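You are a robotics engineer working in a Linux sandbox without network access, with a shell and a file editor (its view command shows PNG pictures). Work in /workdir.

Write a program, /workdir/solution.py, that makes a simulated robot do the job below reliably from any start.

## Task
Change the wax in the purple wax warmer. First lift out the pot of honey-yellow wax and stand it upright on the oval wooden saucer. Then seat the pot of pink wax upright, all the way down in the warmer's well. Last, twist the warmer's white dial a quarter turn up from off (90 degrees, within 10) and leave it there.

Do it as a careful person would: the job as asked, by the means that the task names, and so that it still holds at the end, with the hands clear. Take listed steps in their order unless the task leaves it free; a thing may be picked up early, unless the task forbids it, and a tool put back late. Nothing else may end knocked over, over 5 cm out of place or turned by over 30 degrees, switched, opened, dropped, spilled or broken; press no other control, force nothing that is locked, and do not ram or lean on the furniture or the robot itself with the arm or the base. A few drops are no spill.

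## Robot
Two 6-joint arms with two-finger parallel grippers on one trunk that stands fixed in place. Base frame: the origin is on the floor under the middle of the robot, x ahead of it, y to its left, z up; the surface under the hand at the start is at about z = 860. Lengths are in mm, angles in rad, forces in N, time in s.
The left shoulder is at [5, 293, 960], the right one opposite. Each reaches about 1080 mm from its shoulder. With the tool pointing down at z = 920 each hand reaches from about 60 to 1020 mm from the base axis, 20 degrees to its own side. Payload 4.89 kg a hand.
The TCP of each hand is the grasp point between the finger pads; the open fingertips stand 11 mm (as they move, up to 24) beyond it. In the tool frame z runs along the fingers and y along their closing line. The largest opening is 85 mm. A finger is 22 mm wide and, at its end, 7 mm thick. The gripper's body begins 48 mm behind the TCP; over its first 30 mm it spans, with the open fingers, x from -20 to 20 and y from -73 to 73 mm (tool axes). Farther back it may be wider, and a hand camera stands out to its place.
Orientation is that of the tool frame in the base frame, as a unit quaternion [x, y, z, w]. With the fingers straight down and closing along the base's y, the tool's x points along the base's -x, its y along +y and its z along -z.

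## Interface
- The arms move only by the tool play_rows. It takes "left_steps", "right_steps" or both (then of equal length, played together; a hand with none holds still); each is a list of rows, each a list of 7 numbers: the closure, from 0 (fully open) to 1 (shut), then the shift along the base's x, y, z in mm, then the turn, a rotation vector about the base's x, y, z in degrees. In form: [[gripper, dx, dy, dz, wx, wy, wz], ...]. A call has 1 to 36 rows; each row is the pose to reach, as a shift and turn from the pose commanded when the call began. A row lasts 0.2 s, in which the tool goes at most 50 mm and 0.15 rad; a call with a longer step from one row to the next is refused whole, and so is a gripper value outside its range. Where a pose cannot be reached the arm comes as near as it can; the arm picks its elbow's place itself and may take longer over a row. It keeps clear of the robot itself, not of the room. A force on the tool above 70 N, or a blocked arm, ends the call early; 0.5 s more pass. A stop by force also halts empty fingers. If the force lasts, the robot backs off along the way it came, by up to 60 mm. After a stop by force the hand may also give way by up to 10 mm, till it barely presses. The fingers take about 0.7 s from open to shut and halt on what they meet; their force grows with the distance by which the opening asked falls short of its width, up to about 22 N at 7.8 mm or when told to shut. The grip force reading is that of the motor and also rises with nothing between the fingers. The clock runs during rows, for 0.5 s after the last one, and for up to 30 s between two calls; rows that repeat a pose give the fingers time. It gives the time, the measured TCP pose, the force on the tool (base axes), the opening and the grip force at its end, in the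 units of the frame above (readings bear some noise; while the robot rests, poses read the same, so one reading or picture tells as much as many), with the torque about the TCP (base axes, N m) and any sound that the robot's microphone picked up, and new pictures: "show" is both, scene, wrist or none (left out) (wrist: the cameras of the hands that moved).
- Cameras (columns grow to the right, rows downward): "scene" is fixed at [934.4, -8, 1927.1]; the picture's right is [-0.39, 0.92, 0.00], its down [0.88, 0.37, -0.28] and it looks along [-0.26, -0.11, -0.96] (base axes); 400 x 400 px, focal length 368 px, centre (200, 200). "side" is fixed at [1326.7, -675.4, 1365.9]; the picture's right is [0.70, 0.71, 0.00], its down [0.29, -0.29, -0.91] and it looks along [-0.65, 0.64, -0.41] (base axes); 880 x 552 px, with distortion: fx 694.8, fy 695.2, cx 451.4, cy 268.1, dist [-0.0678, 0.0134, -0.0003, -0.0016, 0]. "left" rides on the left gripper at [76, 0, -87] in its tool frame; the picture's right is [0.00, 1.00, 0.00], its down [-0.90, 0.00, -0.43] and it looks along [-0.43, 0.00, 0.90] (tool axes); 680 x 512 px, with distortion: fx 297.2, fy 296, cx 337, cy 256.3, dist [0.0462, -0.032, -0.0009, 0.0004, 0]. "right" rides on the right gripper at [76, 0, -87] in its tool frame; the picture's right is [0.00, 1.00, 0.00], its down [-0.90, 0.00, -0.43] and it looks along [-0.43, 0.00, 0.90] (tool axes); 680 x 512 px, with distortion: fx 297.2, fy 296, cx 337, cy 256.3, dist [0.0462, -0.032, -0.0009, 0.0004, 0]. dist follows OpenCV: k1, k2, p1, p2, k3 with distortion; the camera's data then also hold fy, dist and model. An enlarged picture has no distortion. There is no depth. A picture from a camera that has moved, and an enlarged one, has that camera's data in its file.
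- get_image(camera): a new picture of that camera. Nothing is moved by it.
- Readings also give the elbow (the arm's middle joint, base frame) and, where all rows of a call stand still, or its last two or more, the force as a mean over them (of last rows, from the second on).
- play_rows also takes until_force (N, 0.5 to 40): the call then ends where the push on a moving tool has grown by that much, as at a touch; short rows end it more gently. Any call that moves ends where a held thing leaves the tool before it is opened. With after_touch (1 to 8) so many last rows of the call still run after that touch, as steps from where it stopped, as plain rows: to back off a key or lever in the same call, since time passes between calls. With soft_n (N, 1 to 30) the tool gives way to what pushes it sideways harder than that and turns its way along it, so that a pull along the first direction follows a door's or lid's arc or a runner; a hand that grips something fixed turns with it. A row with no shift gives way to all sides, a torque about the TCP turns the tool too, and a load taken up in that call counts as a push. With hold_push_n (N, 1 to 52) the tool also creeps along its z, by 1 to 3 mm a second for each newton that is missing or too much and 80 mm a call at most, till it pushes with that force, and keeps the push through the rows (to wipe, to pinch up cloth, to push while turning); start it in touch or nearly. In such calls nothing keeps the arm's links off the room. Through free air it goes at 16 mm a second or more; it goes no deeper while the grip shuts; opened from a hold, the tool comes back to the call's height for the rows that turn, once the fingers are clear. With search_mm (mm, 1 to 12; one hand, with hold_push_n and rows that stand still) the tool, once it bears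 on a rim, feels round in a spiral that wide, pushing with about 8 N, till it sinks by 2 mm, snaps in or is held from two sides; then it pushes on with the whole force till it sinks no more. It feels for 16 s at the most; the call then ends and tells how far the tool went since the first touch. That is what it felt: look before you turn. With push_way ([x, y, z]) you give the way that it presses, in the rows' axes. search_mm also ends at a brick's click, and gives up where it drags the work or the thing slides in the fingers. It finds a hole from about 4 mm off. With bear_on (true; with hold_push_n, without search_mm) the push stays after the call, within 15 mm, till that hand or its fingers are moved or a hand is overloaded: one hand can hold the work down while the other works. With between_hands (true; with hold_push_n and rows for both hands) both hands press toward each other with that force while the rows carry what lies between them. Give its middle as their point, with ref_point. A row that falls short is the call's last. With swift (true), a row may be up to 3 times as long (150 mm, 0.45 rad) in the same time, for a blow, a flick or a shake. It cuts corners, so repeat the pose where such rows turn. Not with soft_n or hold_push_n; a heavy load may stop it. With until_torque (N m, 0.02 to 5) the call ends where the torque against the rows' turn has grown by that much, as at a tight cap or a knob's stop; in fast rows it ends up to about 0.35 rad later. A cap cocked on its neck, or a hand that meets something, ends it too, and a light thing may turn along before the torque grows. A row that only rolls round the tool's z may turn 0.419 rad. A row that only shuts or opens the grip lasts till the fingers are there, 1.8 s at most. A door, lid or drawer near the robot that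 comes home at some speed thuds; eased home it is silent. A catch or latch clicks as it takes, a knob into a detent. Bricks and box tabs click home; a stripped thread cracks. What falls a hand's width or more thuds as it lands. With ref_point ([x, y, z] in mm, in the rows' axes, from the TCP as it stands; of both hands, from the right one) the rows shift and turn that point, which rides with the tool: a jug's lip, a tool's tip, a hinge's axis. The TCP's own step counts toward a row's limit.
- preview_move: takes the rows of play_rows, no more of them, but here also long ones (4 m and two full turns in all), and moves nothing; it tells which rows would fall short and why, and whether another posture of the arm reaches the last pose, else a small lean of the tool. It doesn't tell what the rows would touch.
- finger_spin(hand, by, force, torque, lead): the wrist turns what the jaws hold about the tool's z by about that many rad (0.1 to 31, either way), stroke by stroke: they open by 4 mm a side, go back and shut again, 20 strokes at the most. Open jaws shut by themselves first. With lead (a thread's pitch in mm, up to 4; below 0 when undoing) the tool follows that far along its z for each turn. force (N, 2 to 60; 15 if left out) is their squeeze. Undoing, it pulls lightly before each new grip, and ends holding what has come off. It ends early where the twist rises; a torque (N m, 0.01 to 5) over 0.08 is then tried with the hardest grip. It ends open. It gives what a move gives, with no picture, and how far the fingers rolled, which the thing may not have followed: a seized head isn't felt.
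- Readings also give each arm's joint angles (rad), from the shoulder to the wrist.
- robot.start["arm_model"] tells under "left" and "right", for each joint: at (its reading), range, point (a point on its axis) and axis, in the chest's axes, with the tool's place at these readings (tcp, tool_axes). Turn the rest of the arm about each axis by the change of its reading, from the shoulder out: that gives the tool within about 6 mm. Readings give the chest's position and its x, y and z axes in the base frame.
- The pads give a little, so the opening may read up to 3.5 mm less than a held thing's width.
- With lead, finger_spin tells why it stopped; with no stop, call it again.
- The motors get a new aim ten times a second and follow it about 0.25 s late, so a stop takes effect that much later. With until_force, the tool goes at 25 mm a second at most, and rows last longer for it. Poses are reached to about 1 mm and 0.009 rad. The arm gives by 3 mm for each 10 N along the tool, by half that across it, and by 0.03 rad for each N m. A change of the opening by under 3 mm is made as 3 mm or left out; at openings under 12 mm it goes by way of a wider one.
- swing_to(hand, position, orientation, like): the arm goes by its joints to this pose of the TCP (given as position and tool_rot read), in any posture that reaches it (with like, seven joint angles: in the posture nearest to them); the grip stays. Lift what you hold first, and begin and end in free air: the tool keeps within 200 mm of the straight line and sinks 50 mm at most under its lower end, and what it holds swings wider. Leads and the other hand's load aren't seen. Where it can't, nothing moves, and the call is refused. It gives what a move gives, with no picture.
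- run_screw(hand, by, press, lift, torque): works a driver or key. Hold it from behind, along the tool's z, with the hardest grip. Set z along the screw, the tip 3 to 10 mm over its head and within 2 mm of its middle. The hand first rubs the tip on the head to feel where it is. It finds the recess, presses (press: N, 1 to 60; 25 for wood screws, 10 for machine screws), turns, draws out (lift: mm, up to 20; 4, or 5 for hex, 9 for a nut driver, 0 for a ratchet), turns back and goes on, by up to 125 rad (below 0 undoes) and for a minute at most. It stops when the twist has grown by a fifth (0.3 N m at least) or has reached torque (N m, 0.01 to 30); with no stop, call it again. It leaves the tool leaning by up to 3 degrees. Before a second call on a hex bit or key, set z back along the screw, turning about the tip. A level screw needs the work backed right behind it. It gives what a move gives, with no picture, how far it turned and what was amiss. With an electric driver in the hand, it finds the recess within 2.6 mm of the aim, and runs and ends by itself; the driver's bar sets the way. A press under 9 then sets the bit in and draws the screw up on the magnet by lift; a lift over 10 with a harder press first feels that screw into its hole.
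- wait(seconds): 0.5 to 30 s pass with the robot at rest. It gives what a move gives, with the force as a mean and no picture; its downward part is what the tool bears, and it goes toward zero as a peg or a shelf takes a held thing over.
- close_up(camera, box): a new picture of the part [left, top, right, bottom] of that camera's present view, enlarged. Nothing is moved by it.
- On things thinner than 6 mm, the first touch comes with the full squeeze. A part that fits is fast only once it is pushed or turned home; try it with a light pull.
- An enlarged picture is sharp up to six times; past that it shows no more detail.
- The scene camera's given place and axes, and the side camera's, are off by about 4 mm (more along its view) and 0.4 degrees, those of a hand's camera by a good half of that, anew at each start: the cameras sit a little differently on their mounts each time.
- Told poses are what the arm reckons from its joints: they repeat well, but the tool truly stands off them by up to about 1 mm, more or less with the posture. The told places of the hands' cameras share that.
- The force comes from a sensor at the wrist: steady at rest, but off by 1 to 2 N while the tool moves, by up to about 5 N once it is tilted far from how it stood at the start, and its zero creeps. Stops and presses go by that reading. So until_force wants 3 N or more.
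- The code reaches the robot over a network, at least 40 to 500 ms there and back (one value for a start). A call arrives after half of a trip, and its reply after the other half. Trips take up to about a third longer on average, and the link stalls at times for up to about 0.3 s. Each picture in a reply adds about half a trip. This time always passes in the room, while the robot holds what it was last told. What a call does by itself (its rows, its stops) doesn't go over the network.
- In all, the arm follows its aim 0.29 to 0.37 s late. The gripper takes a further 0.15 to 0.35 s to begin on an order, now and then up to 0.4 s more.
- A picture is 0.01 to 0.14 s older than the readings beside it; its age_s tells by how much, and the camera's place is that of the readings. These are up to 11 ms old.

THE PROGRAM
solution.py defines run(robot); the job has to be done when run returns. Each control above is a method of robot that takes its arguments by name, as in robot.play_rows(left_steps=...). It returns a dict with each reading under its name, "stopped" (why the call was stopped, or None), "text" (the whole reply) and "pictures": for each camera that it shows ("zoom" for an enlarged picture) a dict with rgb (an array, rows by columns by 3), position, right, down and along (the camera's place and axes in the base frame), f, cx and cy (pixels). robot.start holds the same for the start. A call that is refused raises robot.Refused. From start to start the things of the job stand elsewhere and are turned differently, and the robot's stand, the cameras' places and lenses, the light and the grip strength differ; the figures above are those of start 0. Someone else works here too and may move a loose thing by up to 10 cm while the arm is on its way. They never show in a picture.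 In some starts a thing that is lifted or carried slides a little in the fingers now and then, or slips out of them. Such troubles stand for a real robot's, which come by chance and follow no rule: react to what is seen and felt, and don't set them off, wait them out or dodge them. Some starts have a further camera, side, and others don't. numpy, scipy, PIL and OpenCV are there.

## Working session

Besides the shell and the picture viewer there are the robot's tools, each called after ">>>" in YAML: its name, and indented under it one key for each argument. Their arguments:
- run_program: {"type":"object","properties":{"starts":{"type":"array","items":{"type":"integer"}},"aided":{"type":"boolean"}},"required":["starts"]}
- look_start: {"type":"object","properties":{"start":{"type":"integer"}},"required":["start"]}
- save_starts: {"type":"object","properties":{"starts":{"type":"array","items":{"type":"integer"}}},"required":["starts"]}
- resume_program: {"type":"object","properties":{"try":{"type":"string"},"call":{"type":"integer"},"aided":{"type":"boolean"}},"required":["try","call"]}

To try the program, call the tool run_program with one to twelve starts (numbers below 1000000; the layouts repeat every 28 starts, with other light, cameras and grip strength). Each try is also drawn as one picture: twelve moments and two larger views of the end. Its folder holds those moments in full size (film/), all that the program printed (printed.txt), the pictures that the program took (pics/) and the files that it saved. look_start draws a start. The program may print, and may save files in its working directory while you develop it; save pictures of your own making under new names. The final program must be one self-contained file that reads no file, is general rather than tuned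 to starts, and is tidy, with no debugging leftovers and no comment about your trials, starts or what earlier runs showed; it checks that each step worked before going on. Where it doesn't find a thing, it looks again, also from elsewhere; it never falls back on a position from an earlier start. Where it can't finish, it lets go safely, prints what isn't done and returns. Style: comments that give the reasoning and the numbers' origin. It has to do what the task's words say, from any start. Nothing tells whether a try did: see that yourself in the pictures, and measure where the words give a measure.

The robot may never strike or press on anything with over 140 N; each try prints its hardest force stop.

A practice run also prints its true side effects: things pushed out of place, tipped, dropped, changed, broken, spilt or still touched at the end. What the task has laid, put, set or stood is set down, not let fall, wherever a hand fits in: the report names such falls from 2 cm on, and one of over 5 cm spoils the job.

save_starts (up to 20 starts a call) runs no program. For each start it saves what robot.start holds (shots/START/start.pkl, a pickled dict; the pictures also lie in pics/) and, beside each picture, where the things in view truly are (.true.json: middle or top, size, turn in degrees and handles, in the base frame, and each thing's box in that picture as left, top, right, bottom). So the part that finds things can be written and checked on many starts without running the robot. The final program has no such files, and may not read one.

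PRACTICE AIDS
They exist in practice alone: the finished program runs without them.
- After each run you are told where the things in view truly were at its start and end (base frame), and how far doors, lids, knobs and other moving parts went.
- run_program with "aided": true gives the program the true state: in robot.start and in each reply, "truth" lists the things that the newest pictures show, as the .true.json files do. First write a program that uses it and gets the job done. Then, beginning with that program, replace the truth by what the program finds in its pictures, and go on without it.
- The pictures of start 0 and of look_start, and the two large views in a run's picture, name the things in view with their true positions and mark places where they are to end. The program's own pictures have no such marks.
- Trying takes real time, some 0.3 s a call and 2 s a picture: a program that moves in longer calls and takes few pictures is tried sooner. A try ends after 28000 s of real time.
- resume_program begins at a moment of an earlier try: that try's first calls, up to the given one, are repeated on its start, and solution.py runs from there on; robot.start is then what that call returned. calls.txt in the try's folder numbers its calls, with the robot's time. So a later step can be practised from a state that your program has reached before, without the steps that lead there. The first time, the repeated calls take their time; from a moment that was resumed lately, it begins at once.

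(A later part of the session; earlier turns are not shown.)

```bash
cd /workdir; ls; ls dev tools runs; cat dev/a_geometry.py dev/b_arm.py
```

```text
dev
pics
runs
shots
solution.py
start0
tools
dev:
a_geometry.py
b_arm.py
c_plan.py
p1_geometry.py
t_kin.py
t_plan.py
t_plan0.py
x_hand.py
x_job1.py
x_job2.py
x_job3.py

runs:
003_start8
004_start0
005_start1
005_start10
005_start11
005_start2
005_start22
005_start3
005_start5
005_start7
006_start11
006_start22

tools:
common.py
m.py
mont.py
ov.py
tab.py
import itertools

import cv2
import numpy as np
from scipy.spatial.transform import Rotation

UP = np.array([0.0, 0.0, 1.0])
rad = np.radians

COUNTER = 860.0
POT_R, POT_RIM, BAR_H, POT_H = 49.0, 75.0, 106.0, 109.0
WELL_FLOOR = 34.0
WARMER_R, WARMER_TOP = 73.0, 102.0
DIAL_H, PANEL_Y, DIAL_FACE_Y = 38.0, -84.0, -104.0
SAUCER_TOP = 9.0


class Trouble(Exception):
    """A step can't be done; the text says why."""


def unit(v):
    return v / np.linalg.norm(v, axis=-1, keepdims=True)


def heading(angle):
    return np.array([np.cos(angle), np.sin(angle), 0.0])


def bearing(v):
    return np.arctan2(v[1], v[0])


def wrap(angle, period=2 * np.pi):
    return (angle + period / 2) % period - period / 2


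def pose(position, y, z):
    """A pose as a 4 x 4 matrix, from its place and its y and z axes."""
    T = np.eye(4)
    T[:3] = np.column_stack([np.cross(y, z), y, z, position])
    return T


def standing(x, y, z, yaw):
    """The pose of an upright thing."""
    return pose([x, y, z], heading(yaw + np.pi / 2), UP)


def place(T, points):
    """Points of the frame T, in the base frame."""
    return np.asarray(points, float) @ T[:3, :3].T + T[:3, 3]


def shifted(T, shift):
    T = T.copy()
    T[:3, 3] += shift
    return T


def turned(T, axis, angle, point):
    """The pose T turned about a line through point."""
    M = np.eye(4)
    M[:3, :3] = Rotation.from_rotvec(axis * angle).as_matrix()
    M[:3, 3] = point - M[:3, :3] @ point
    return M @ T


def backed(T, distance):
    return shifted(T, -distance * T[:3, 2])


def raised_to(T, height):
    return shifted(T, (height - T[2, 3]) * UP)


def gap(A, B):
    """Distance and angle between two poses."""
    cosine = (np.trace(B[:3, :3] @ A[:3, :3].T) - 1) / 2
    return np.linalg.norm(B[:3, 3] - A[:3, 3]), np.arccos(np.clip(cosine, -1, 1))


def between(A, B, shares):
    """Poses at the given shares of the straight way from A to B."""
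    spin = Rotation.from_matrix(B[:3, :3] @ A[:3, :3].T).as_rotvec()
    T = np.tile(np.eye(4), (len(shares), 1, 1))
    T[:, :3, :3] = Rotation.from_rotvec(np.outer(shares, spin)).as_matrix() @ A[:3, :3]
    T[:, :3, 3] = A[:3, 3] + np.outer(shares, B[:3, 3] - A[:3, 3])
    return T


def along(poses, step=30.0, turn_step=0.15):
    """Closely spaced poses on the way through the given ones."""
    way = [poses[0][None]]
    for A, B in zip(poses, poses[1:]):
        distance, angle = gap(A, B)
        count = int(np.ceil(max(distance / step, angle / turn_step, 1)))
        way.append(between(A, B, np.arange(1, count + 1) / count))
    return np.concatenate(way)


def ring(radius, z, count=24):
    angles = np.arange(count) * 2 * np.pi / count
    return np.column_stack([radius * np.cos(angles), radius * np.sin(angles), np.full(count, float(z))])


def tool_pose(reply, side):
    T = np.eye(4)
    T[:3, :3] = Rotation.from_quat(reply[side + '_tool_rot']).as_matrix()
    T[:3, 3] = reply[side + '_position']
    return T


def hand_balls(opening):
    """The gripper as balls (x, y, z, radius) in the tool frame."""
    balls = [(0, 0, z, 42) for z in (-222, -190, -160, -130, -100)]
    balls += [(82, 0, -98, 30), (55, 0, -115, 15), (-48, 0, -115, 22)]
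    half = opening / 2
    for s, x in itertools.product((-1, 1), (-7, 7)):
        balls += [(x, s * (half + 4), z, 5) for z in (-8, 6, 19)]
        balls += [(x, s * y, z, r) for y, z, r in
                  ((half + 11, -20, 10), (half + 23, -29, 10), (half / 2 + 42, -48, 10), (58, -70, 12), (25, -60, 20))]
    return np.array(balls, float)


class Arm:
    """Closed-form kinematics of one arm, with elbow and wrist folded the way they are at the start."""

    WRIST_LINK, TOOL_LENGTH = 100.0, 242.0

    def __init__(self, start, side):
        model = start['arm_model'][side]
        point = np.array(model['point']) + start['chest position']
        normal = np.array(model['axis'][1])
        self.shoulder = point[0]
        self.offset = (point[5] - point[0]) @ normal
        self.upper, self.fore = (np.linalg.norm(np.cross(link, normal))
                                 for link in (point[3] - point[1], point[4] - point[3]))
        self.roll_limit = model['range'][6][1]

    def plane(self, T):
        """For poses T (n, 4, 4): the wrist's centre, the arm plane's normal and the last joint's angle."""
        centre = T[:, :3, 3] - self.TOOL_LENGTH * T[:, :3, 2]
        flat = centre[:, :2] - self.shoulder[:2]
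        pan = bearing(flat.T) - np.arcsin(np.clip(self.offset / np.linalg.norm(flat, axis=1), -1, 1))
        normal = np.column_stack([-np.sin(pan), np.cos(pan), 0 * pan])
        roll = np.arctan2(np.sum(normal * T[:, :3, 0], 1), np.sum(normal * T[:, :3, 1], 1))
        return centre, normal, roll

    def posture(self, T, opening):
        """For poses T (n, 4, 4): arm and hand as balls (n, k, 3), their radii, and the spare reach in mm."""
        centre, normal, roll = self.plane(T)
        out, inward, fingers = np.cross(normal, UP), np.sign(self.offset) * normal, T[:, :3, 2]
        link = unit(np.cross(fingers, normal))
        wrist = centre - self.WRIST_LINK * link - self.offset * normal
        ahead, above = np.sum((wrist - self.shoulder) * out, 1), wrist[:, 2] - self.shoulder[2]
        span = np.hypot(ahead, above)
        lean = np.arctan2(ahead, above) - np.arccos(np.clip(
            (self.upper ** 2 + span ** 2 - self.fore ** 2) / (2 * self.upper * span), -1, 1))
        elbow = self.shoulder + self.upper * (np.sin(lean)[:, None] * out + np.cos(lean)[:, None] * UP)
        spare = np.min([self.upper + self.fore - span, (ahead - 170) / 2,
                        (self.roll_limit - 0.1 - np.abs(roll)) * 100,
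                        (0.9 - np.abs(np.sum(fingers * normal, 1))) * 300], axis=0)
        links = [(self.shoulder + 138 * inward, elbow + 138 * inward, 8, 60),
                 (elbow + 138 * inward, elbow + 20 * inward, 3, 60),
                 (elbow + 7 * inward, wrist + 7 * inward, 11, 43),
                 (wrist - 13 * inward, wrist + 134 * inward, 5, 44),
                 (wrist + 134 * inward - 12 * link, centre + 12 * link, 4, 44),
                 (centre - 15 * fingers, centre, 2, 44)]
        hand = hand_balls(opening)
        balls = [np.linspace(a, b, n, axis=1) for a, b, n, _ in links]
        balls.append(np.einsum('nij,kj->nki', T[:, :3, :3], hand[:, :3]) + T[:, None, :3, 3])
        radii = [np.full(n, float(r)) for _, _, n, r in links] + [hand[:, 3]]
        return np.concatenate(balls, axis=1), np.concatenate(radii), spare

    def sweep(self, A, B):
        """A straight way from A to B on which the last joint turns evenly, so that it stays in its range."""
        roll_a, roll_b = self.plane(np.array([A, B]))[2]
        count = int(np.ceil(max(gap(A, B)[0] / 30, gap(A, B)[1] / 0.12, abs(roll_b - roll_a) / 0.12, 1)))
        shares = np.linspace(0, 1, count + 1)
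        fingers = unit(A[:3, 2] + np.outer(shares, B[:3, 2] - A[:3, 2]))
        T = between(A, B, shares)
        T[:, :3, 2] = fingers
        x = unit(np.cross(self.plane(T)[1], fingers))
        roll = (roll_a + shares * (roll_b - roll_a))[:, None]
        T[:, :3, 1] = np.cos(roll) * np.cross(fingers, x) - np.sin(roll) * x
        T[:, :3, 0] = np.cross(T[:, :3, 1], fingers)
        return T


def box_distance(P, box):
    low, high = np.array(box[0::2], float), np.array(box[1::2], float)
    outside = np.maximum(low - P, P - high)
    return np.linalg.norm(np.maximum(outside, 0), axis=-1) + np.minimum(outside.max(-1), 0)


def can_distance(P, foot, radius, height, bore=-np.inf):
    out = np.linalg.norm(P[..., :2] - foot[:2], axis=-1)
    side, above = np.maximum(out - radius, bore - out), P[..., 2] - foot[2] - height
    return np.hypot(np.maximum(side, 0), np.maximum(above, 0)) + np.minimum(np.maximum(side, above), 0)


FITTINGS = {
    'fridge': (-575, -365, -165, 115, 0, 275),
    'steamer': (-280, -160, -115, 90, 0, 225),
    'nail lamp': (125, 335, -85, 85, 0, 105),
    'mirror and bottles': (380, 900, -230, 180, 0, 340),
    'shelf': (-590, 140, 20, 180, 380, 640),
    'wall': (-2000, 2000, 130, 900, -860, 2000),
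    'cup': (-256, -184, -246, -174, 0, 87),
    'jar': (-410, -350, -260, -200, 0, 50),
    'nail strips': (75, 410, -245, -185, 0, 18),
}
COUNTER_BOX = (-610, 900, -550, 180, -860, 0)
PANEL_BOX = (-42, 42, PANEL_Y, -60, 0, 90)
WELL_KNOWN = 15.0


class Room:
    """Where the things are, and how much room a pose of the working arm leaves."""

    def __init__(self, things, arm, idle_balls):
        self.things = things
        self.frame = things['warmer'].copy()
        self.arm = arm
        self.idle_balls = idle_balls

    def distance(self, P, taking=None):
        """How far the points P are from everything; taking names a pot that the fingers may reach into."""
        inverse = np.linalg.inv(self.frame)
        Q = place(inverse, P)
        distances = [box_distance(Q, box) for box in FITTINGS.values()]
        warmer = self.things['warmer']
        near = [box_distance(Q, COUNTER_BOX), can_distance(P, warmer[:3, 3], WARMER_R, WARMER_TOP, POT_R)]
        if taking != 'dial':
            near.append(box_distance(place(np.linalg.inv(warmer), P), PANEL_BOX))
        for name in ('honey', 'pink'):
            foot = self.things[name][:3, 3]
            if name == taking:
                near.append(can_distance(P, foot, POT_R, POT_RIM, POT_R - 2))
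            else:
                distances.append(can_distance(P, foot, POT_R + 3, POT_H))
        return np.minimum(np.min(distances, axis=0), np.min(near, axis=0) + WELL_KNOWN)

    def margin(self, poses, opening, taking=None):
        """The least clearance or spare reach at each of the tool poses, in mm."""
        balls, radii, spare = self.arm.posture(np.asarray(poses), opening)
        clear = (self.distance(balls, taking) - radii).min(1)
        others, other_radii = self.idle_balls
        large = radii >= 30
        apart = np.linalg.norm(balls[:, large, None] - others, axis=-1) - radii[large, None] - other_radii
        return np.min([clear, spare + 5, apart.min((1, 2)) - 15], axis=0)
```

```bash
cd /workdir; cat dev/c_plan.py dev/x_job2.py; cat tools/common.py tools/m.py; cat dev/t_plan.py
```

```text
BAIL_OPENING, DIAL_OPENING = 26.0, 46.0
CARRY_FOOT = COUNTER + 128.0
ENOUGH = 24.0


def bail_grasp(pot, pitch, azimuth, flip):
    """The tool pose with the middle of the pot's bar between the pads."""
    fingers = np.cos(pitch) * heading(azimuth) - np.sin(pitch) * UP
    closing = flip * unit(np.cross(pot[:3, 0], fingers))
    return pose(place(pot, [0, 0, BAR_H]) + 2 * fingers, closing, fingers)


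def viewpoint(grasp):
    """From where the hand's camera sees a whole pot past the fingers."""
    return shifted(backed(grasp, 115), 25 * UP - 25 * grasp[:3, 0])


def carry_way(room, start, end, load):
    """Tool poses that take a pot (load: its pose in the tool frame) from start to end, and their margin."""
    foot = np.vstack([ring(POT_R + 3, z, 12) for z in (0, POT_RIM)])
    front = place(room.things['warmer'], [0, -190, 0])
    best = None
    for via in (None, front):
        corners = [start, end]
        if via is not None:
            share = np.linalg.norm((via - start[:3, 3])[:2])
            share /= share + np.linalg.norm((via - end[:3, 3])[:2])
            middle = between(start, end, [share])[0]
            middle[:2, 3] = via[:2]
            corners.insert(1, middle)
        way = along(corners, 40, 0.25)
        pot = np.array([place(T @ load, foot) for T in way])
        margin = min(room.margin(way, 6, taking=room.carried).min(), room.distance(pot).min() + 10)
        if best is None or margin > best[0] + 2:
            best = margin, corners
        if margin >= ENOUGH:
            break
    return best


def plan_transfer(room, name, goal):
    """The grasp (pitch, azimuth, flip) and the turn on the way that leave the most room from pick to release."""
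    pot = room.things[name]
    outward = bearing(pot[:3, 3] - room.arm.shoulder)
    picks = []
    for pitch, swing, flip in itertools.product(rad([35, 38, 42, 48, 56]), rad(np.arange(-90, 91, 7.5)), (1, -1)):
        azimuth = outward + swing
        across = abs(np.sin(azimuth - bearing(pot[:3, 0])))
        if across < 0.45:
            continue
        grasp = bail_grasp(pot, pitch, azimuth, flip)
        lifted = shifted(grasp, (CARRY_FOOT - pot[2, 3]) * UP)
        margin = room.margin([viewpoint(grasp), backed(grasp, 60), backed(grasp, 30), grasp, lifted],
                             BAIL_OPENING, taking=name).min()
        liking = 8 * across - 8 * abs(pitch - rad(42)) - abs(swing) + 2 * grasp[2, 0]
        picks.append((min(margin, ENOUGH) + liking, margin, liking, (pitch, azimuth, flip), grasp, lifted))
    picks.sort(key=lambda pick: -pick[0])
    best = (-np.inf, -np.inf, None, None)
    for bound, margin, liking, style, grasp, lifted in picks:
        if bound <= best[0]:
            break
        found = plan_set_down(room, name, lifted, np.linalg.inv(grasp) @ pot, goal, best[0] - liking)
        if found:
            score, put_margin, spin = found
            score = min(score, margin - SPIN_COST * abs(spin)) + liking
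            if score > best[0]:
                best = (score, min(margin, put_margin), style, spin)
    return best[1:]


SPIN_COST = 1.5


def plan_set_down(room, name, lifted, load, goal, to_beat=-np.inf):
    """The turn about the vertical with which a lifted pot is best brought to the point goal."""
    home, best = room.things[name], None
    try:
        for spin in rad(sorted(np.arange(-135, 136, 15), key=abs)):
            cost = SPIN_COST * abs(spin)
            if ENOUGH - cost <= to_beat:
                break
            down = turned(lifted, UP, spin, lifted[:3, 3])
            down = shifted(down, goal - (down @ load)[:3, 3])
            over = raised_to(down, lifted[2, 3])
            room.things[name] = down @ load
            margin = room.margin([over, down, backed(down, 30), backed(down, 60), viewpoint(down)],
                                 BAIL_OPENING, taking=name).min()
            if min(margin, ENOUGH) - cost <= to_beat:
                continue
            room.things[name] = shifted(home, -1000 * UP)
            room.carried = name
            margin = min(margin, carry_way(room, lifted, over, load)[0])
            if min(margin, ENOUGH) - cost > to_beat:
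                to_beat = min(margin, ENOUGH) - cost
                best = to_beat, margin, spin
    finally:
        room.things[name] = home
    return best


def dial_grasp(warmer, lean, roll):
    """The tool pose that holds the dial from the front and above: lean is the fingers' angle to the dial's
    axis, roll the hand's angle about that axis."""
    right, axis = warmer[:3, 0], warmer[:3, 1]
    fingers = np.cos(lean) * axis - np.sin(lean) * UP
    near_edge = np.cos(lean) * UP + np.sin(lean) * axis
    anchor = place(warmer, [0, PANEL_Y - 4, DIAL_H - 5])
    return turned(pose(anchor - 23 * fingers - 11 * near_edge, -right, fingers), axis, roll, place(warmer, [0, 0, DIAL_H]))


def plan_stroke(room, angle):
    """Margin, lean and first roll of the roomiest stroke that turns the dial by angle."""
    warmer, best = room.things['warmer'], (-np.inf,)
    for lean, middle in itertools.product(rad(np.arange(40, 66, 5)), rad(np.arange(-40, 41, 5))):
        poses = [dial_grasp(warmer, lean, middle + share * angle) for share in (-0.5, -0.25, 0, 0.25, 0.5)]
        poses += [backed(T, 45) for T in poses[::2]]
        margin = room.margin(poses, DIAL_OPENING, taking='dial').min()
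        best = max(best, (min(margin, ENOUGH) - 6 * abs(lean - rad(55)) - 3 * abs(middle), margin, lean, middle - angle / 2))
    return best[1:]


def route(room, start, end, opening):
    """A free way for the empty hand: straight if there is room, else by way of higher poses nearer the robot."""
    back = -room.frame[:3, 1]
    need = min(ENOUGH - 8, room.margin([start, end], opening).min() - 3)
    best = (-np.inf, None)
    for rise, retreat in sorted(itertools.product((0, 60, 130, 220), (0, 80, 170)), key=sum):
        level = (min(start[2, 3], end[2, 3]) + rise) if rise else 0
        corners = [shifted(raised_to(T, max(T[2, 3], level)), retreat * back) for T in (start, end)]
        way = np.concatenate([along([start, corners[0]])[:-1], room.arm.sweep(*corners), along([corners[1], end])[1:]])
        margin = room.margin(way, opening).min()
        if margin > best[0]:
            best = margin, way
        if margin >= need:
            break
    return best


class Hand:
    def __init__(self, robot, side):
        self.robot, self.side = robot, side
        self.opening = 85.0
        self.note(robot.start)

    def note(self, reply):
        self.reply = reply
        self.T = tool_pose(reply, self.side)
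        self.width = reply[self.side + '_width']
        self.force = np.array(reply[self.side + '_force'])
        return reply['stopped']

    def play(self, poses, **options):
        rows = [[1 - self.opening / 85, *(T[:3, 3] - self.T[:3, 3]),
                 *Rotation.from_matrix(T[:3, :3] @ self.T[:3, :3].T).as_rotvec(degrees=True)] for T in poses]
        stopped = self.note(self.robot.play_rows(**{self.side + '_steps': np.round(rows, 3).tolist()}, **options))
        r=self.reply
        print('  t %.1f n%d pos %s err %.1f %.3f w %.1f F %s %s' % (r['time_s'], len(rows), self.T[:3,3], *gap(self.T, poses[-1]), self.width, self.force, r['stopped'] or ''))
        extra=[l for l in r['text'].split('\n') if not l.startswith(('left','right','time_s','chest','stopped'))]
        if extra: print('   EXTRA', extra)
        return stopped

    def follow(self, way, step=35.0, turn_step=0.12, **options):
        way = [self.T, *way]
        gaps = np.array([gap(A, B) for A, B in zip(way, way[1:])])
        clock = np.r_[0, np.cumsum(np.maximum(gaps[:, 0] / step, gaps[:, 1] / turn_step) + 1e-6)]
        count = int(np.ceil(clock[-1])) + 2
        pace = np.minimum(np.minimum(np.arange(1, count + 1), np.arange(count, 0, -1)) / 3, 1)
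        ticks = np.interp(np.cumsum(pace) / pace.sum() * clock[-1], clock, np.arange(len(way)))
        rows = [between(way[k], way[k + 1], [tick - k])[0] for tick in ticks for k in [min(int(tick), len(way) - 2)]]
        for part in np.array_split(np.array(rows), np.ceil(len(rows) / 35)):
            stopped = self.play(part, **options)
            if stopped:
                return stopped

    def grip(self, opening):
        self.opening = opening
        return self.play([self.T] * 3)


def run(robot):
    NAMES={'honey wax pot':'honey','rose wax pot':'pink','soap saucer':'saucer','wax warmer':'warmer'}
    tr={t['name']:t for t in robot.start['truth']}
    f=lambda n,z:standing(*tr[n]['centre'][:2],z,rad(tr[n]['yaw']))
    th=dict(warmer=f('honey wax pot',860),honey=f('honey wax pot',894),pink=f('rose wax pot',860),saucer=f('soap saucer',860))
    side,other=('left','right') if th['warmer'][1,3]>200 else ('right','left')
    b,r,_=Arm(robot.start,other).posture(tool_pose(robot.start,other)[None],85)
    room=Room(th,Arm(robot.start,side),(b[0][r>=10],r[r>=10]))
    h=Hand(robot,side)
    import json
    log=[]; last={}
    def absorb(tag,r):
        log.append(dict(tag=tag,truth=r['truth'],T=h.T.tolist(),w=h.width))
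        json.dump(log,open('log.json','w'))
        o=tag
        for t in r['truth']:
            n=NAMES.get(t['name'])
            if n:
                key=(t['centre'],t['yaw'],t['tilt'])
                if last.get(n)!=key: o+=' %s %s y%.0f t%.0f'%(n,*key)
                last[n]=key
                if n=='warmer': th[n]=shifted(standing(*t['centre'][:2],860,rad(t['yaw'])),4.6*heading(rad(t['yaw']+90)))
                else: th[n]=standing(*t['centre'][:2],860 if n=='saucer' else t['centre'][2]-54.5,rad(t['yaw']))
            if t['name']=='wax warmer dial': o+=' dial %s'%t['now']
        print(o)
    def look(tag): absorb(tag,robot.get_image(camera=side))
    def zoom(tag,P,half):
        c=robot.start['pictures']['scene']; d=P-c['position']
        z=d@c['along']; u=c['cx']+c['f']*(d@c['right'])/z; v=c['cy']+c['f']*(d@c['down'])/z
        k=int(half*c['f']/z); u=int(np.clip(u,k,400-k)); v=int(np.clip(v,k,400-k))
        absorb(tag,robot.close_up(camera='scene',box=[u-k,v-k,u+k,v+k]))
    for n in ('warmer','pink','saucer'): zoom('zoom '+n,th[n][:3,3]+50*UP,130)
    def travel(T):
        m,way=route(room,h.T,T,h.opening); print('route',round(m)); h.follow(way[1:])
    for name,base,lift in (('honey','saucer',9),('pink','warmer',34)):
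        goal=lambda: th[base][:3,3]+lift*UP
        for k in range(3):
            was=th[name].copy()
            m,style,spin=plan_transfer(room,name,goal()); print('plan',round(m),np.degrees(style[:2]).round(),style[2],round(np.degrees(spin)))
            travel(viewpoint(bail_grasp(th[name],*style))); look(name+' view')
            if gap(was,th[name])[0]<15: break
            print('EVENT moved',name)
        h.opening=BAIL_OPENING
        G=bail_grasp(th[name],*style); was=th[name].copy()
        h.follow([backed(G,60)]); look(name+' pre')
        if gap(was,th[name])[0]>5: print('EVENT moved late',name); return
        h.follow([G],step=6,until_force=5); h.grip(0); look(name+' shut')
        load=np.linalg.inv(h.T)@th[name]
        def held(tag):
            look(name+' '+tag)
            now=np.linalg.inv(h.T)@th[name]
            d=(np.linalg.inv(load)@now)[:3,3]
            if np.linalg.norm(d)>3.5 or h.width<3: print('EVENT slid',tag,d.round(1),'tool',(now-load)[:3,3].round(1),h.width)
            if h.width<3:
                robot.wait(seconds=1); look('lost'); absorb('lost',robot.get_image(camera='scene')); return False
            return True
        h.follow([shifted(h.T,12*UP)],step=6)
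        if not held('up'): return
        h.follow([shifted(h.T,(CARRY_FOOT-th[name][2,3])*UP)],step=20)
        if not held('lifted'): return
        over=turned(h.T,UP,spin,h.T[:3,3]); over=raised_to(shifted(over,goal()-(over@load)[:3,3]),h.T[2,3])
        home=th[name]; th[name]=shifted(home,-1000*UP); room.carried=name
        m,corners=carry_way(room,h.T,over,load); th[name]=home
        was=th[base].copy()
        h.follow(corners[1:],step=25)
        if not held('over'): return
        if gap(was,th[base])[0]>5: print('EVENT moved',base)
        if name=='honey':
            h.follow([shifted(h.T,np.r_[(goal()-th[name][:3,3])[:2],0])])
            h.follow([shifted(h.T,goal()-th[name][:3,3]+22*UP)],step=20)
        else:
            h.follow([shifted(h.T,goal()-th[name][:3,3]+80*UP)],step=10)
        if not held('low'): return
        h.follow([shifted(h.T,np.r_[(goal()-th[name][:3,3])[:2],0])],step=10)
        h.follow([shifted(h.T,goal()-th[name][:3,3]-8*UP)],step=3.5,until_force=4)
        if not held('down'): return
        h.grip(BAIL_OPENING); D=h.T.copy()
        h.follow([backed(D,60)],step=15); h.follow([viewpoint(D)]); look(name+' released')
    for k in range(2):
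        m,lean,roll=plan_stroke(room,rad(45)); print('stroke',round(m),np.degrees([lean,roll]).round())
        h.opening=DIAL_OPENING
        G=dial_grasp(th['warmer'],lean,roll)
        if k==0: travel(backed(G,90)); look('dial far')
        h.follow([backed(G,35)]); look('dial pre')
        G=dial_grasp(th['warmer'],lean,roll)
        h.follow([G],step=5,until_force=4); h.grip(0); look('dial shut')
        c=place(th['warmer'],[0,0,DIAL_H])
        h.follow([turned(h.T,th['warmer'][:3,1],rad(a),c) for a in np.arange(5,46,5)],turn_step=0.07); look('dial turned')
        h.grip(DIAL_OPENING); h.follow([backed(h.T,35)],step=10); look('dial open')
    h.follow([backed(h.T,100)]); look('end')
import pickle, json, glob, numpy as np
def load(s):
    d=pickle.load(open(f'/workdir/shots/{s}/start.pkl','rb'))
    T={}
    for f in glob.glob(f'/workdir/shots/{s}/pics/*.true.json'):
        for t in json.load(open(f))['things']:
            T.setdefault(t['name'],t)
    return d,T
import cv2
def proj(c,P):
    P=np.asarray(P,float); d=P-np.asarray(c['position'])
    z=d@np.asarray(c['along']); x=d@np.asarray(c['right'])/z; y=d@np.asarray(c['down'])/z
    if 'dist' in c:
        k1,k2,p1,p2,k3=c['dist']; r=x*x+y*y; g=1+k1*r+k2*r*r+k3*r**3
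        x,y=x*g+2*p1*x*y+p2*(r+2*x*x), y*g+p1*(r+2*y*y)+2*p2*x*y
    return np.stack([c['cx']+c['f']*x,c['cy']+c.get('fy',c['f'])*y],-1)
def room(T):
    o=np.array(T['honey wax pot']['centre']); o[2]=0
    a=np.radians(T['honey wax pot']['yaw'])
    R=np.array([[np.cos(a),-np.sin(a),0],[np.sin(a),np.cos(a),0],[0,0,1]])
    return o,R
def loadpic(path):
    c=json.load(open(path[:-4]+'.json'))
    for k in ('position','right','down','along','dist'):
        if k in c: c[k]=np.array(c[k],float)
    c['rgb']=cv2.imread(path)[:,:,::-1].copy()
    return c
import sys,cv2,numpy as np,glob,os
# usage: m.py dir cols scale id...
d,cols,sc=sys.argv[1],int(sys.argv[2]),float(sys.argv[3])
ims=[]
for i in sys.argv[4:]:
    f=glob.glob(f'{d}/pics/{int(i):03d}_*.png')[0] if i.isdigit() else i
    im=cv2.imread(f); k=min(680/im.shape[1],512/im.shape[0])*sc
    im=cv2.resize(im,None,fx=k,fy=k,interpolation=cv2.INTER_AREA)
    o=np.zeros((int(512*sc)+1,int(680*sc)+1,3),np.uint8); o[:im.shape[0],:im.shape[1]]=im
    cv2.putText(o,os.path.basename(f)[:-4],(5,18),0,0.6,(0,0,255),2); ims.append(o)
while len(ims)%cols: ims.append(ims[0]*0)
cv2.imwrite('/tmp/a.png',np.vstack([np.hstack(ims[i:i+cols]) for i in range(0,len(ims),cols)]))
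import sys,time; sys.path.insert(0,'../tools')
from common import load
exec(open('a_geometry.py').read()+open('b_arm.py').read()+open('c_plan.py').read())
def truth_things(T):
    f=lambda n,z:standing(*T[n]['centre'][:2],z,rad(T[n]['yaw']))
    return dict(warmer=f('honey wax pot',860),honey=f('honey wax pot',894),pink=f('rose wax pot',860),saucer=f('soap saucer',860))
for s in range(28):
    d,T=load(s); th=truth_things(T); t0=time.time()
    side,other=('left','right') if s==10 else ('right','left')
    b,r,_=Arm(d,other).posture(tool_pose(d,other)[None],85)
    room=Room(th,Arm(d,side),(b[0][r>=10],r[r>=10]))
    cur=tool_pose(d,side); out='%2d'%s
    for name,goal in (('honey',th['saucer'][:3,3]+9*UP),('pink',th['warmer'][:3,3]+34*UP)):
        m,st,spin=plan_transfer(room,name,goal)
        G=bail_grasp(th[name],*st)
        rm,way=route(room,cur,viewpoint(G),85 if name=='honey' else 26)
        out+=' | m%3.0f p%2.0f az%4.0f d%3.0f xz%5.2f spin%4.0f rt%3.0f/%d'%(m,np.degrees(st[0]),np.degrees(st[1]),abs(np.degrees(wrap(st[1]-bearing(th[name][:3,0]),np.pi))),G[2,0],np.degrees(spin),rm,len(way))
        D=turned(G,UP,spin,th[name][:3,3]); D=shifted(D,goal-th[name][:3,3]); cur=viewpoint(D)
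        th[name]=standing(*goal,bearing(th[name][:3,0])+spin)
    for a in (46,31):
        m,lean,roll=plan_stroke(room,rad(a)); out+=' | m%3.0f lean%3.0f roll%4.0f'%(m,np.degrees(lean),np.degrees(roll))
    rm,way=route(room,cur,backed(dial_grasp(th['warmer'],lean,roll),70),46)
    print(out,'rt%3.0f/%d %.1fs'%(rm,len(way),time.time()-t0))
```

```bash
cd /workdir; ls runs/005_start2/pics | head -60 | tr '\n' ' '; python tools/m.py runs/005_start2 4 0.6 4 5 6 7 8 9 10 11 12 13 14 15; cat runs/006_start11/out.txt | head -60
```

```text
000_left.json 000_left.png 000_right.json 000_right.png 000_scene.json 000_scene.png 000_side.json 000_side.png 001_zoom.json 001_zoom.png 002_zoom.json 002_zoom.png 003_zoom.json 003_zoom.png 006_right.json 006_right.png 008_right.json 008_right.png 012_right.json 012_right.png 014_right.json 014_right.png 017_right.json 017_right.png 020_right.json 020_right.png 023_right.json 023_right.png 027_right.json 027_right.png 032_right.json 032_right.png 035_right.json 035_right.png 037_right.json 037_right.png 041_right.json 041_right.png 044_right.json 044_right.png 046_right.json 046_right.png 049_right.json 049_right.png 051_right.json 051_right.png 055_right.json 055_right.png 060_right.json 060_right.png 062_right.json 062_right.png 064_right.json 064_right.png 068_right.json 068_right.png 071_right.json 071_right.png 074_right.json 074_right.png x honey [1032.0, -113.0, 948.0] y-45 t0 saucer [776.0, -450.0, 864.0] y146 t0 pink [649.0, -187.0, 915.0] y121 t0 dial 0.0
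  t 6.0 n22 pos [ 607.3 -211.3 1004.4] err 0.8 0.004 w 22.4 F [ 0.1 -2.6 -2.3] 
  t 10.4 n14 pos [ 653.8 -184.3  963.8] err 3.3 0.003 w 22.0 F [ 0.7 -2.7 -0.8] stopped in row 14 (right hand): the force on the tool changed by as much as was asked; the commanded pose now lies on the row's line, as far along as the tool got
  t 12.7 n3 pos [ 653.7 -185.2  962.5] err 1.6 0.003 w 5.6 F [ 0.5 -2.5 -2.9] 
shut pink [651.0, -185.0, 915.0] y120 t0 dial 0.0 warmer [1029.0, -117.0, 909.0] y-45 t0
ROUND 0 38 [-1.6 -1.8 -4.2] 12.7
  t 15.2 n4 pos [ 653.6 -185.1 1007.7] err 0.2 0.003 w 5.2 F [ 0.3 -2.6 -6.3] 
k pink [651.0, -185.0, 960.0] y120 t0 dial 0.0
BAR 15.2 [-1.4 -1.6 -4.1] 5.2 
  t 18.0 n4 pos [ 607.6 -203.3 1007.2] err 0.6 0.009 w 5.2 F [ 0.5 -2.4 -5.6] 
k pink [604.0, -204.0, 960.0] y120 t0 dial 0.0
BAR 18.0 [-1.2 -1.3 -5.4] 5.2 
  t 20.5 n4 pos [ 652.7 -184.7 1007.7] err 1.1 0.005 w 5.2 F [-0.2 -2.7 -5.6] 
k pink [651.0, -186.0, 960.0] y120 t1 dial 0.0
BAR 20.5 [ 0.2 -1.7 -4. ] 5.2 
  t 23.1 n4 pos [ 608.1 -204.3 1007.7] err 1.2 0.009 w 5.2 F [ 0.7 -1.9 -5.6] 
k pink [604.0, -205.0, 960.0] y120 t1 dial 0.0
BAR 23.1 [-1.5 -0.6 -5.4] 5.2 
  t 25.6 n4 pos [ 653.3 -185.5 1007.3] err 0.5 0.008 w 5.2 F [-0.4 -2.2 -5.6] 
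k pink [651.0, -186.0, 960.0] y120 t0 dial 0.0
BAR 25.6 [-0.7 -1.9 -4.3] 5.2 
  t 28.2 n4 pos [ 607.4 -203.5 1007. ] err 0.5 0.006 w 5.2 F [ 0.6 -2.1 -5.8] 
k pink [605.0, -203.0, 959.0] y120 t1 dial 0.0
BAR 28.2 [-1.7 -1.6 -3.6] 5.2 
  t 30.8 n4 pos [ 653.6 -184.6 1008.1] err 0.9 0.006 w 5.2 F [-0.2 -2.2 -6.2] 
k pink [651.0, -185.0, 960.0] y120 t1 dial 0.0
BAR 30.8 [-1.  -1.2 -4. ] 5.2 
  t 33.5 n5 pos [ 606.9 -204.1 1007.4] err 0.6 0.007 w 5.2 F [ 0.9 -2.1 -5.7] 
k pink [604.0, -204.0, 960.0] y120 t0 dial 0.0
BAR 33.5 [-1.6 -1.7 -4.5] 5.2 
  t 36.3 n5 pos [ 654.  -185.3 1007.5] err 0.3 0.007 w 5.2 F [ 0.  -2.2 -5.9] 
k pink [651.0, -186.0, 960.0] y120 t0 dial 0.0
BAR 36.3 [-0.9 -1.3 -4.8] 5.2 
  t 39.1 n5 pos [ 607.1 -203.4 1007.8] err 0.4 0.007 w 5.2 F [ 1.  -2.2 -5.8] 
k pink [604.0, -203.0, 960.0] y120 t1 dial 0.0
BAR 39.1 [-1.9 -1.4 -4.2] 5.2 
  t 41.8 n5 pos [ 654.3 -185.1 1007.2] err 0.7 0.007 w 5.2 F [ 0.  -2.2 -6.2] 
k pink [651.0, -185.0, 959.0] y120 t1 dial 0.0
BAR 41.8 [-1.8 -0.9 -4.2] 5.2 
  t 44.6 n5 pos [ 607.2 -203.7 1007.6] err 0.2 0.007 w 5.2 F [ 0.7 -1.9 -6.2] 
k pink [604.0, -204.0, 960.0] y120 t0 dial 0.0
BAR 44.6 [-1.4 -1.3 -4.7] 5.2 
  t 47.1 n4 pos [ 653.4 -184.5 1007.7] err 0.8 0.000 w 5.2 F [-0.1 -2.5 -5.8] 
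  t 51.1 n16 pos [ 653.7 -184.6  962.4] err 7.7 0.000 w 5.2 F [ 0.4 -1.8 -5.1] stopped in row 15 (right hand): the force on the tool changed by as much as was asked; the commanded pose now lies on the row's line, as far along as the tool got
  t 53.2 n3 pos [ 653.6 -184.7  963.4] err 1.0 0.002 w 21.6 F [ 0.4 -1.9  0.2] 
  t 55.3 n5 pos [ 606.2 -212.5 1005.1] err 1.5 0.003 w 22.0 F [ 0.5 -2.1 -2.6] 
released pink [651.0, -185.0, 915.0] y120 t0 dial 0.0
  t 57.6 n3 pos [ 608.9 -209.2 1005. ] err 1.1 0.011 w 22.0 F [-0.1 -2.7 -2.5] 
  t 61.8 n14 pos [ 653.9 -183.7  963.5] err 4.7 0.006 w 22.0 F [ 0.8 -2.2 -1.8] stopped in row 14 (right hand): the force on the tool changed by as much as was asked; the commanded pose now lies on the row's line, as far along as the tool got
  t 63.9 n3 pos [ 653.8 -183.8  963.6] err 0.2 0.003 w 5.6 F [ 0.2 -2.  -2.7] 
shut pink [653.0, -184.0, 915.0] y119 t0 dial 0.0
ROUND 1 38 [-0.2 -1.8 -2.4] 63.9
  t 66.5 n4 pos [ 654.6 -183.   988.4] err 1.1 0.003 w 5.6 F [ 0.4 -2.4 -6.2] 
k pink [653.0, -183.0, 939.0] y119 t0 dial 0.0
BAR 66.5 [-0.8 -0.8 -2.4] 5.6 
  t 69.2 n5 pos [ 607.2 -202.   988.7] err 0.3 0.003 w 5.6 F [ 0.9 -2.2 -5.8] 
k pink [606.0, -202.0, 939.0] y119 t0 dial 0.0
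BAR 69.2 [-0.6 -0.8 -1.9] 5.6 
  t 72.0 n5 pos [ 653.5 -184.5  988.6] err 0.8 0.003 w 5.2 F [ 0.2 -2.2 -6.1] 
k pink [653.0, -184.0, 939.0] y119 t0 dial 0.0Traceback (most recent call last):
  File "/workdir/tools/m.py", line 6, in <module>
    f=glob.glob(f'{d}/pics/{int(i):03d}_*.png')[0] if i.isdigit() else i
      ~~~~~~~~~~~~~~~~~~~~~~~~~~~~~~~~~~~~~~~~~^^^
IndexError: list index out of range
```

View /tmp/a.png

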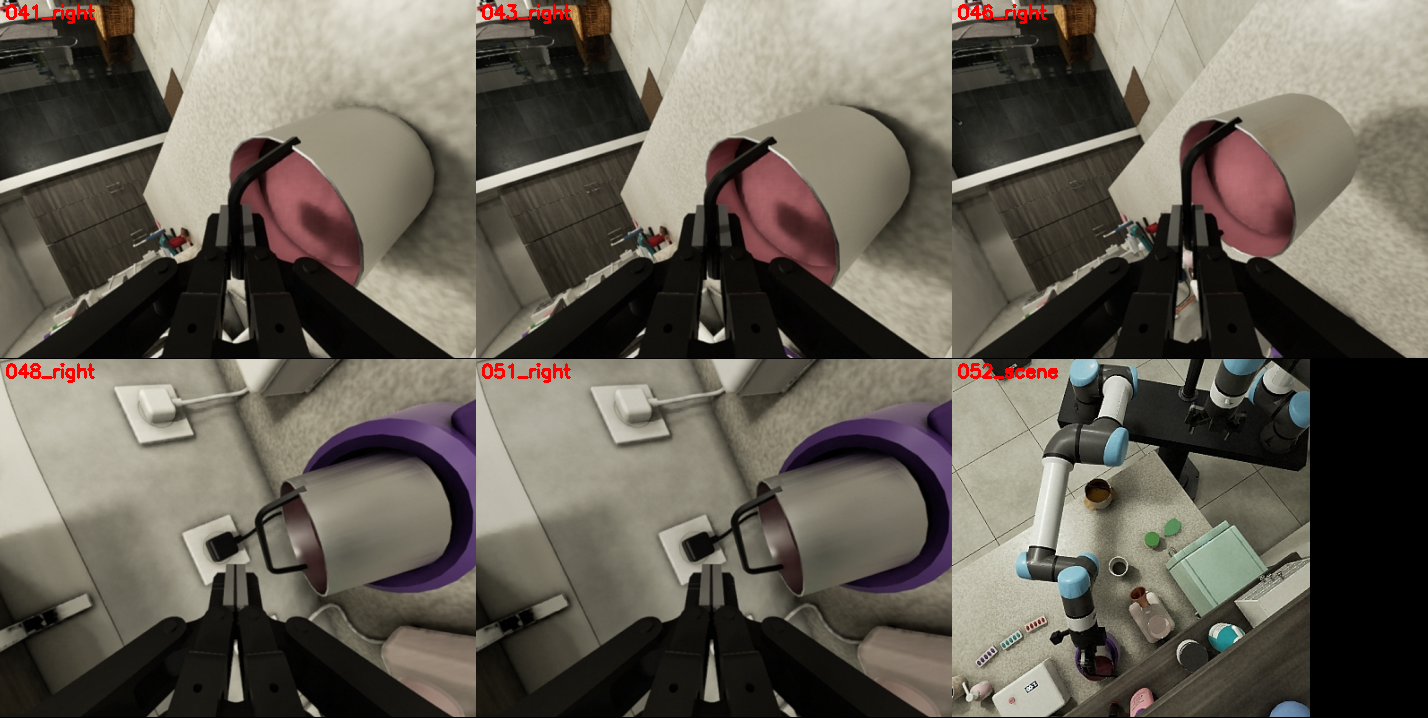

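View /workdir/start0/pics/000_side.png

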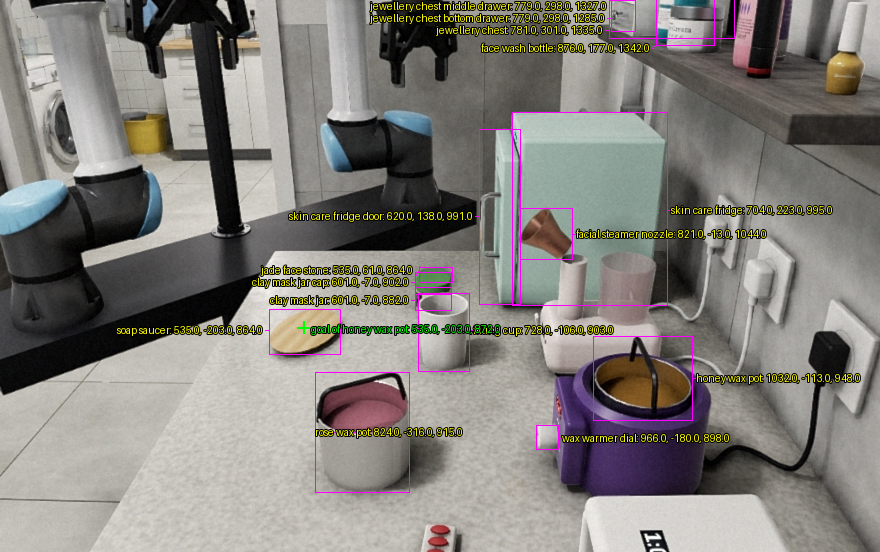

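```bash
cd /workdir; python tools/m.py runs/005_start2 4 0.7 6 8 12 17 20 23 32 35 37 46 49 51
```

```text
(no output)
```

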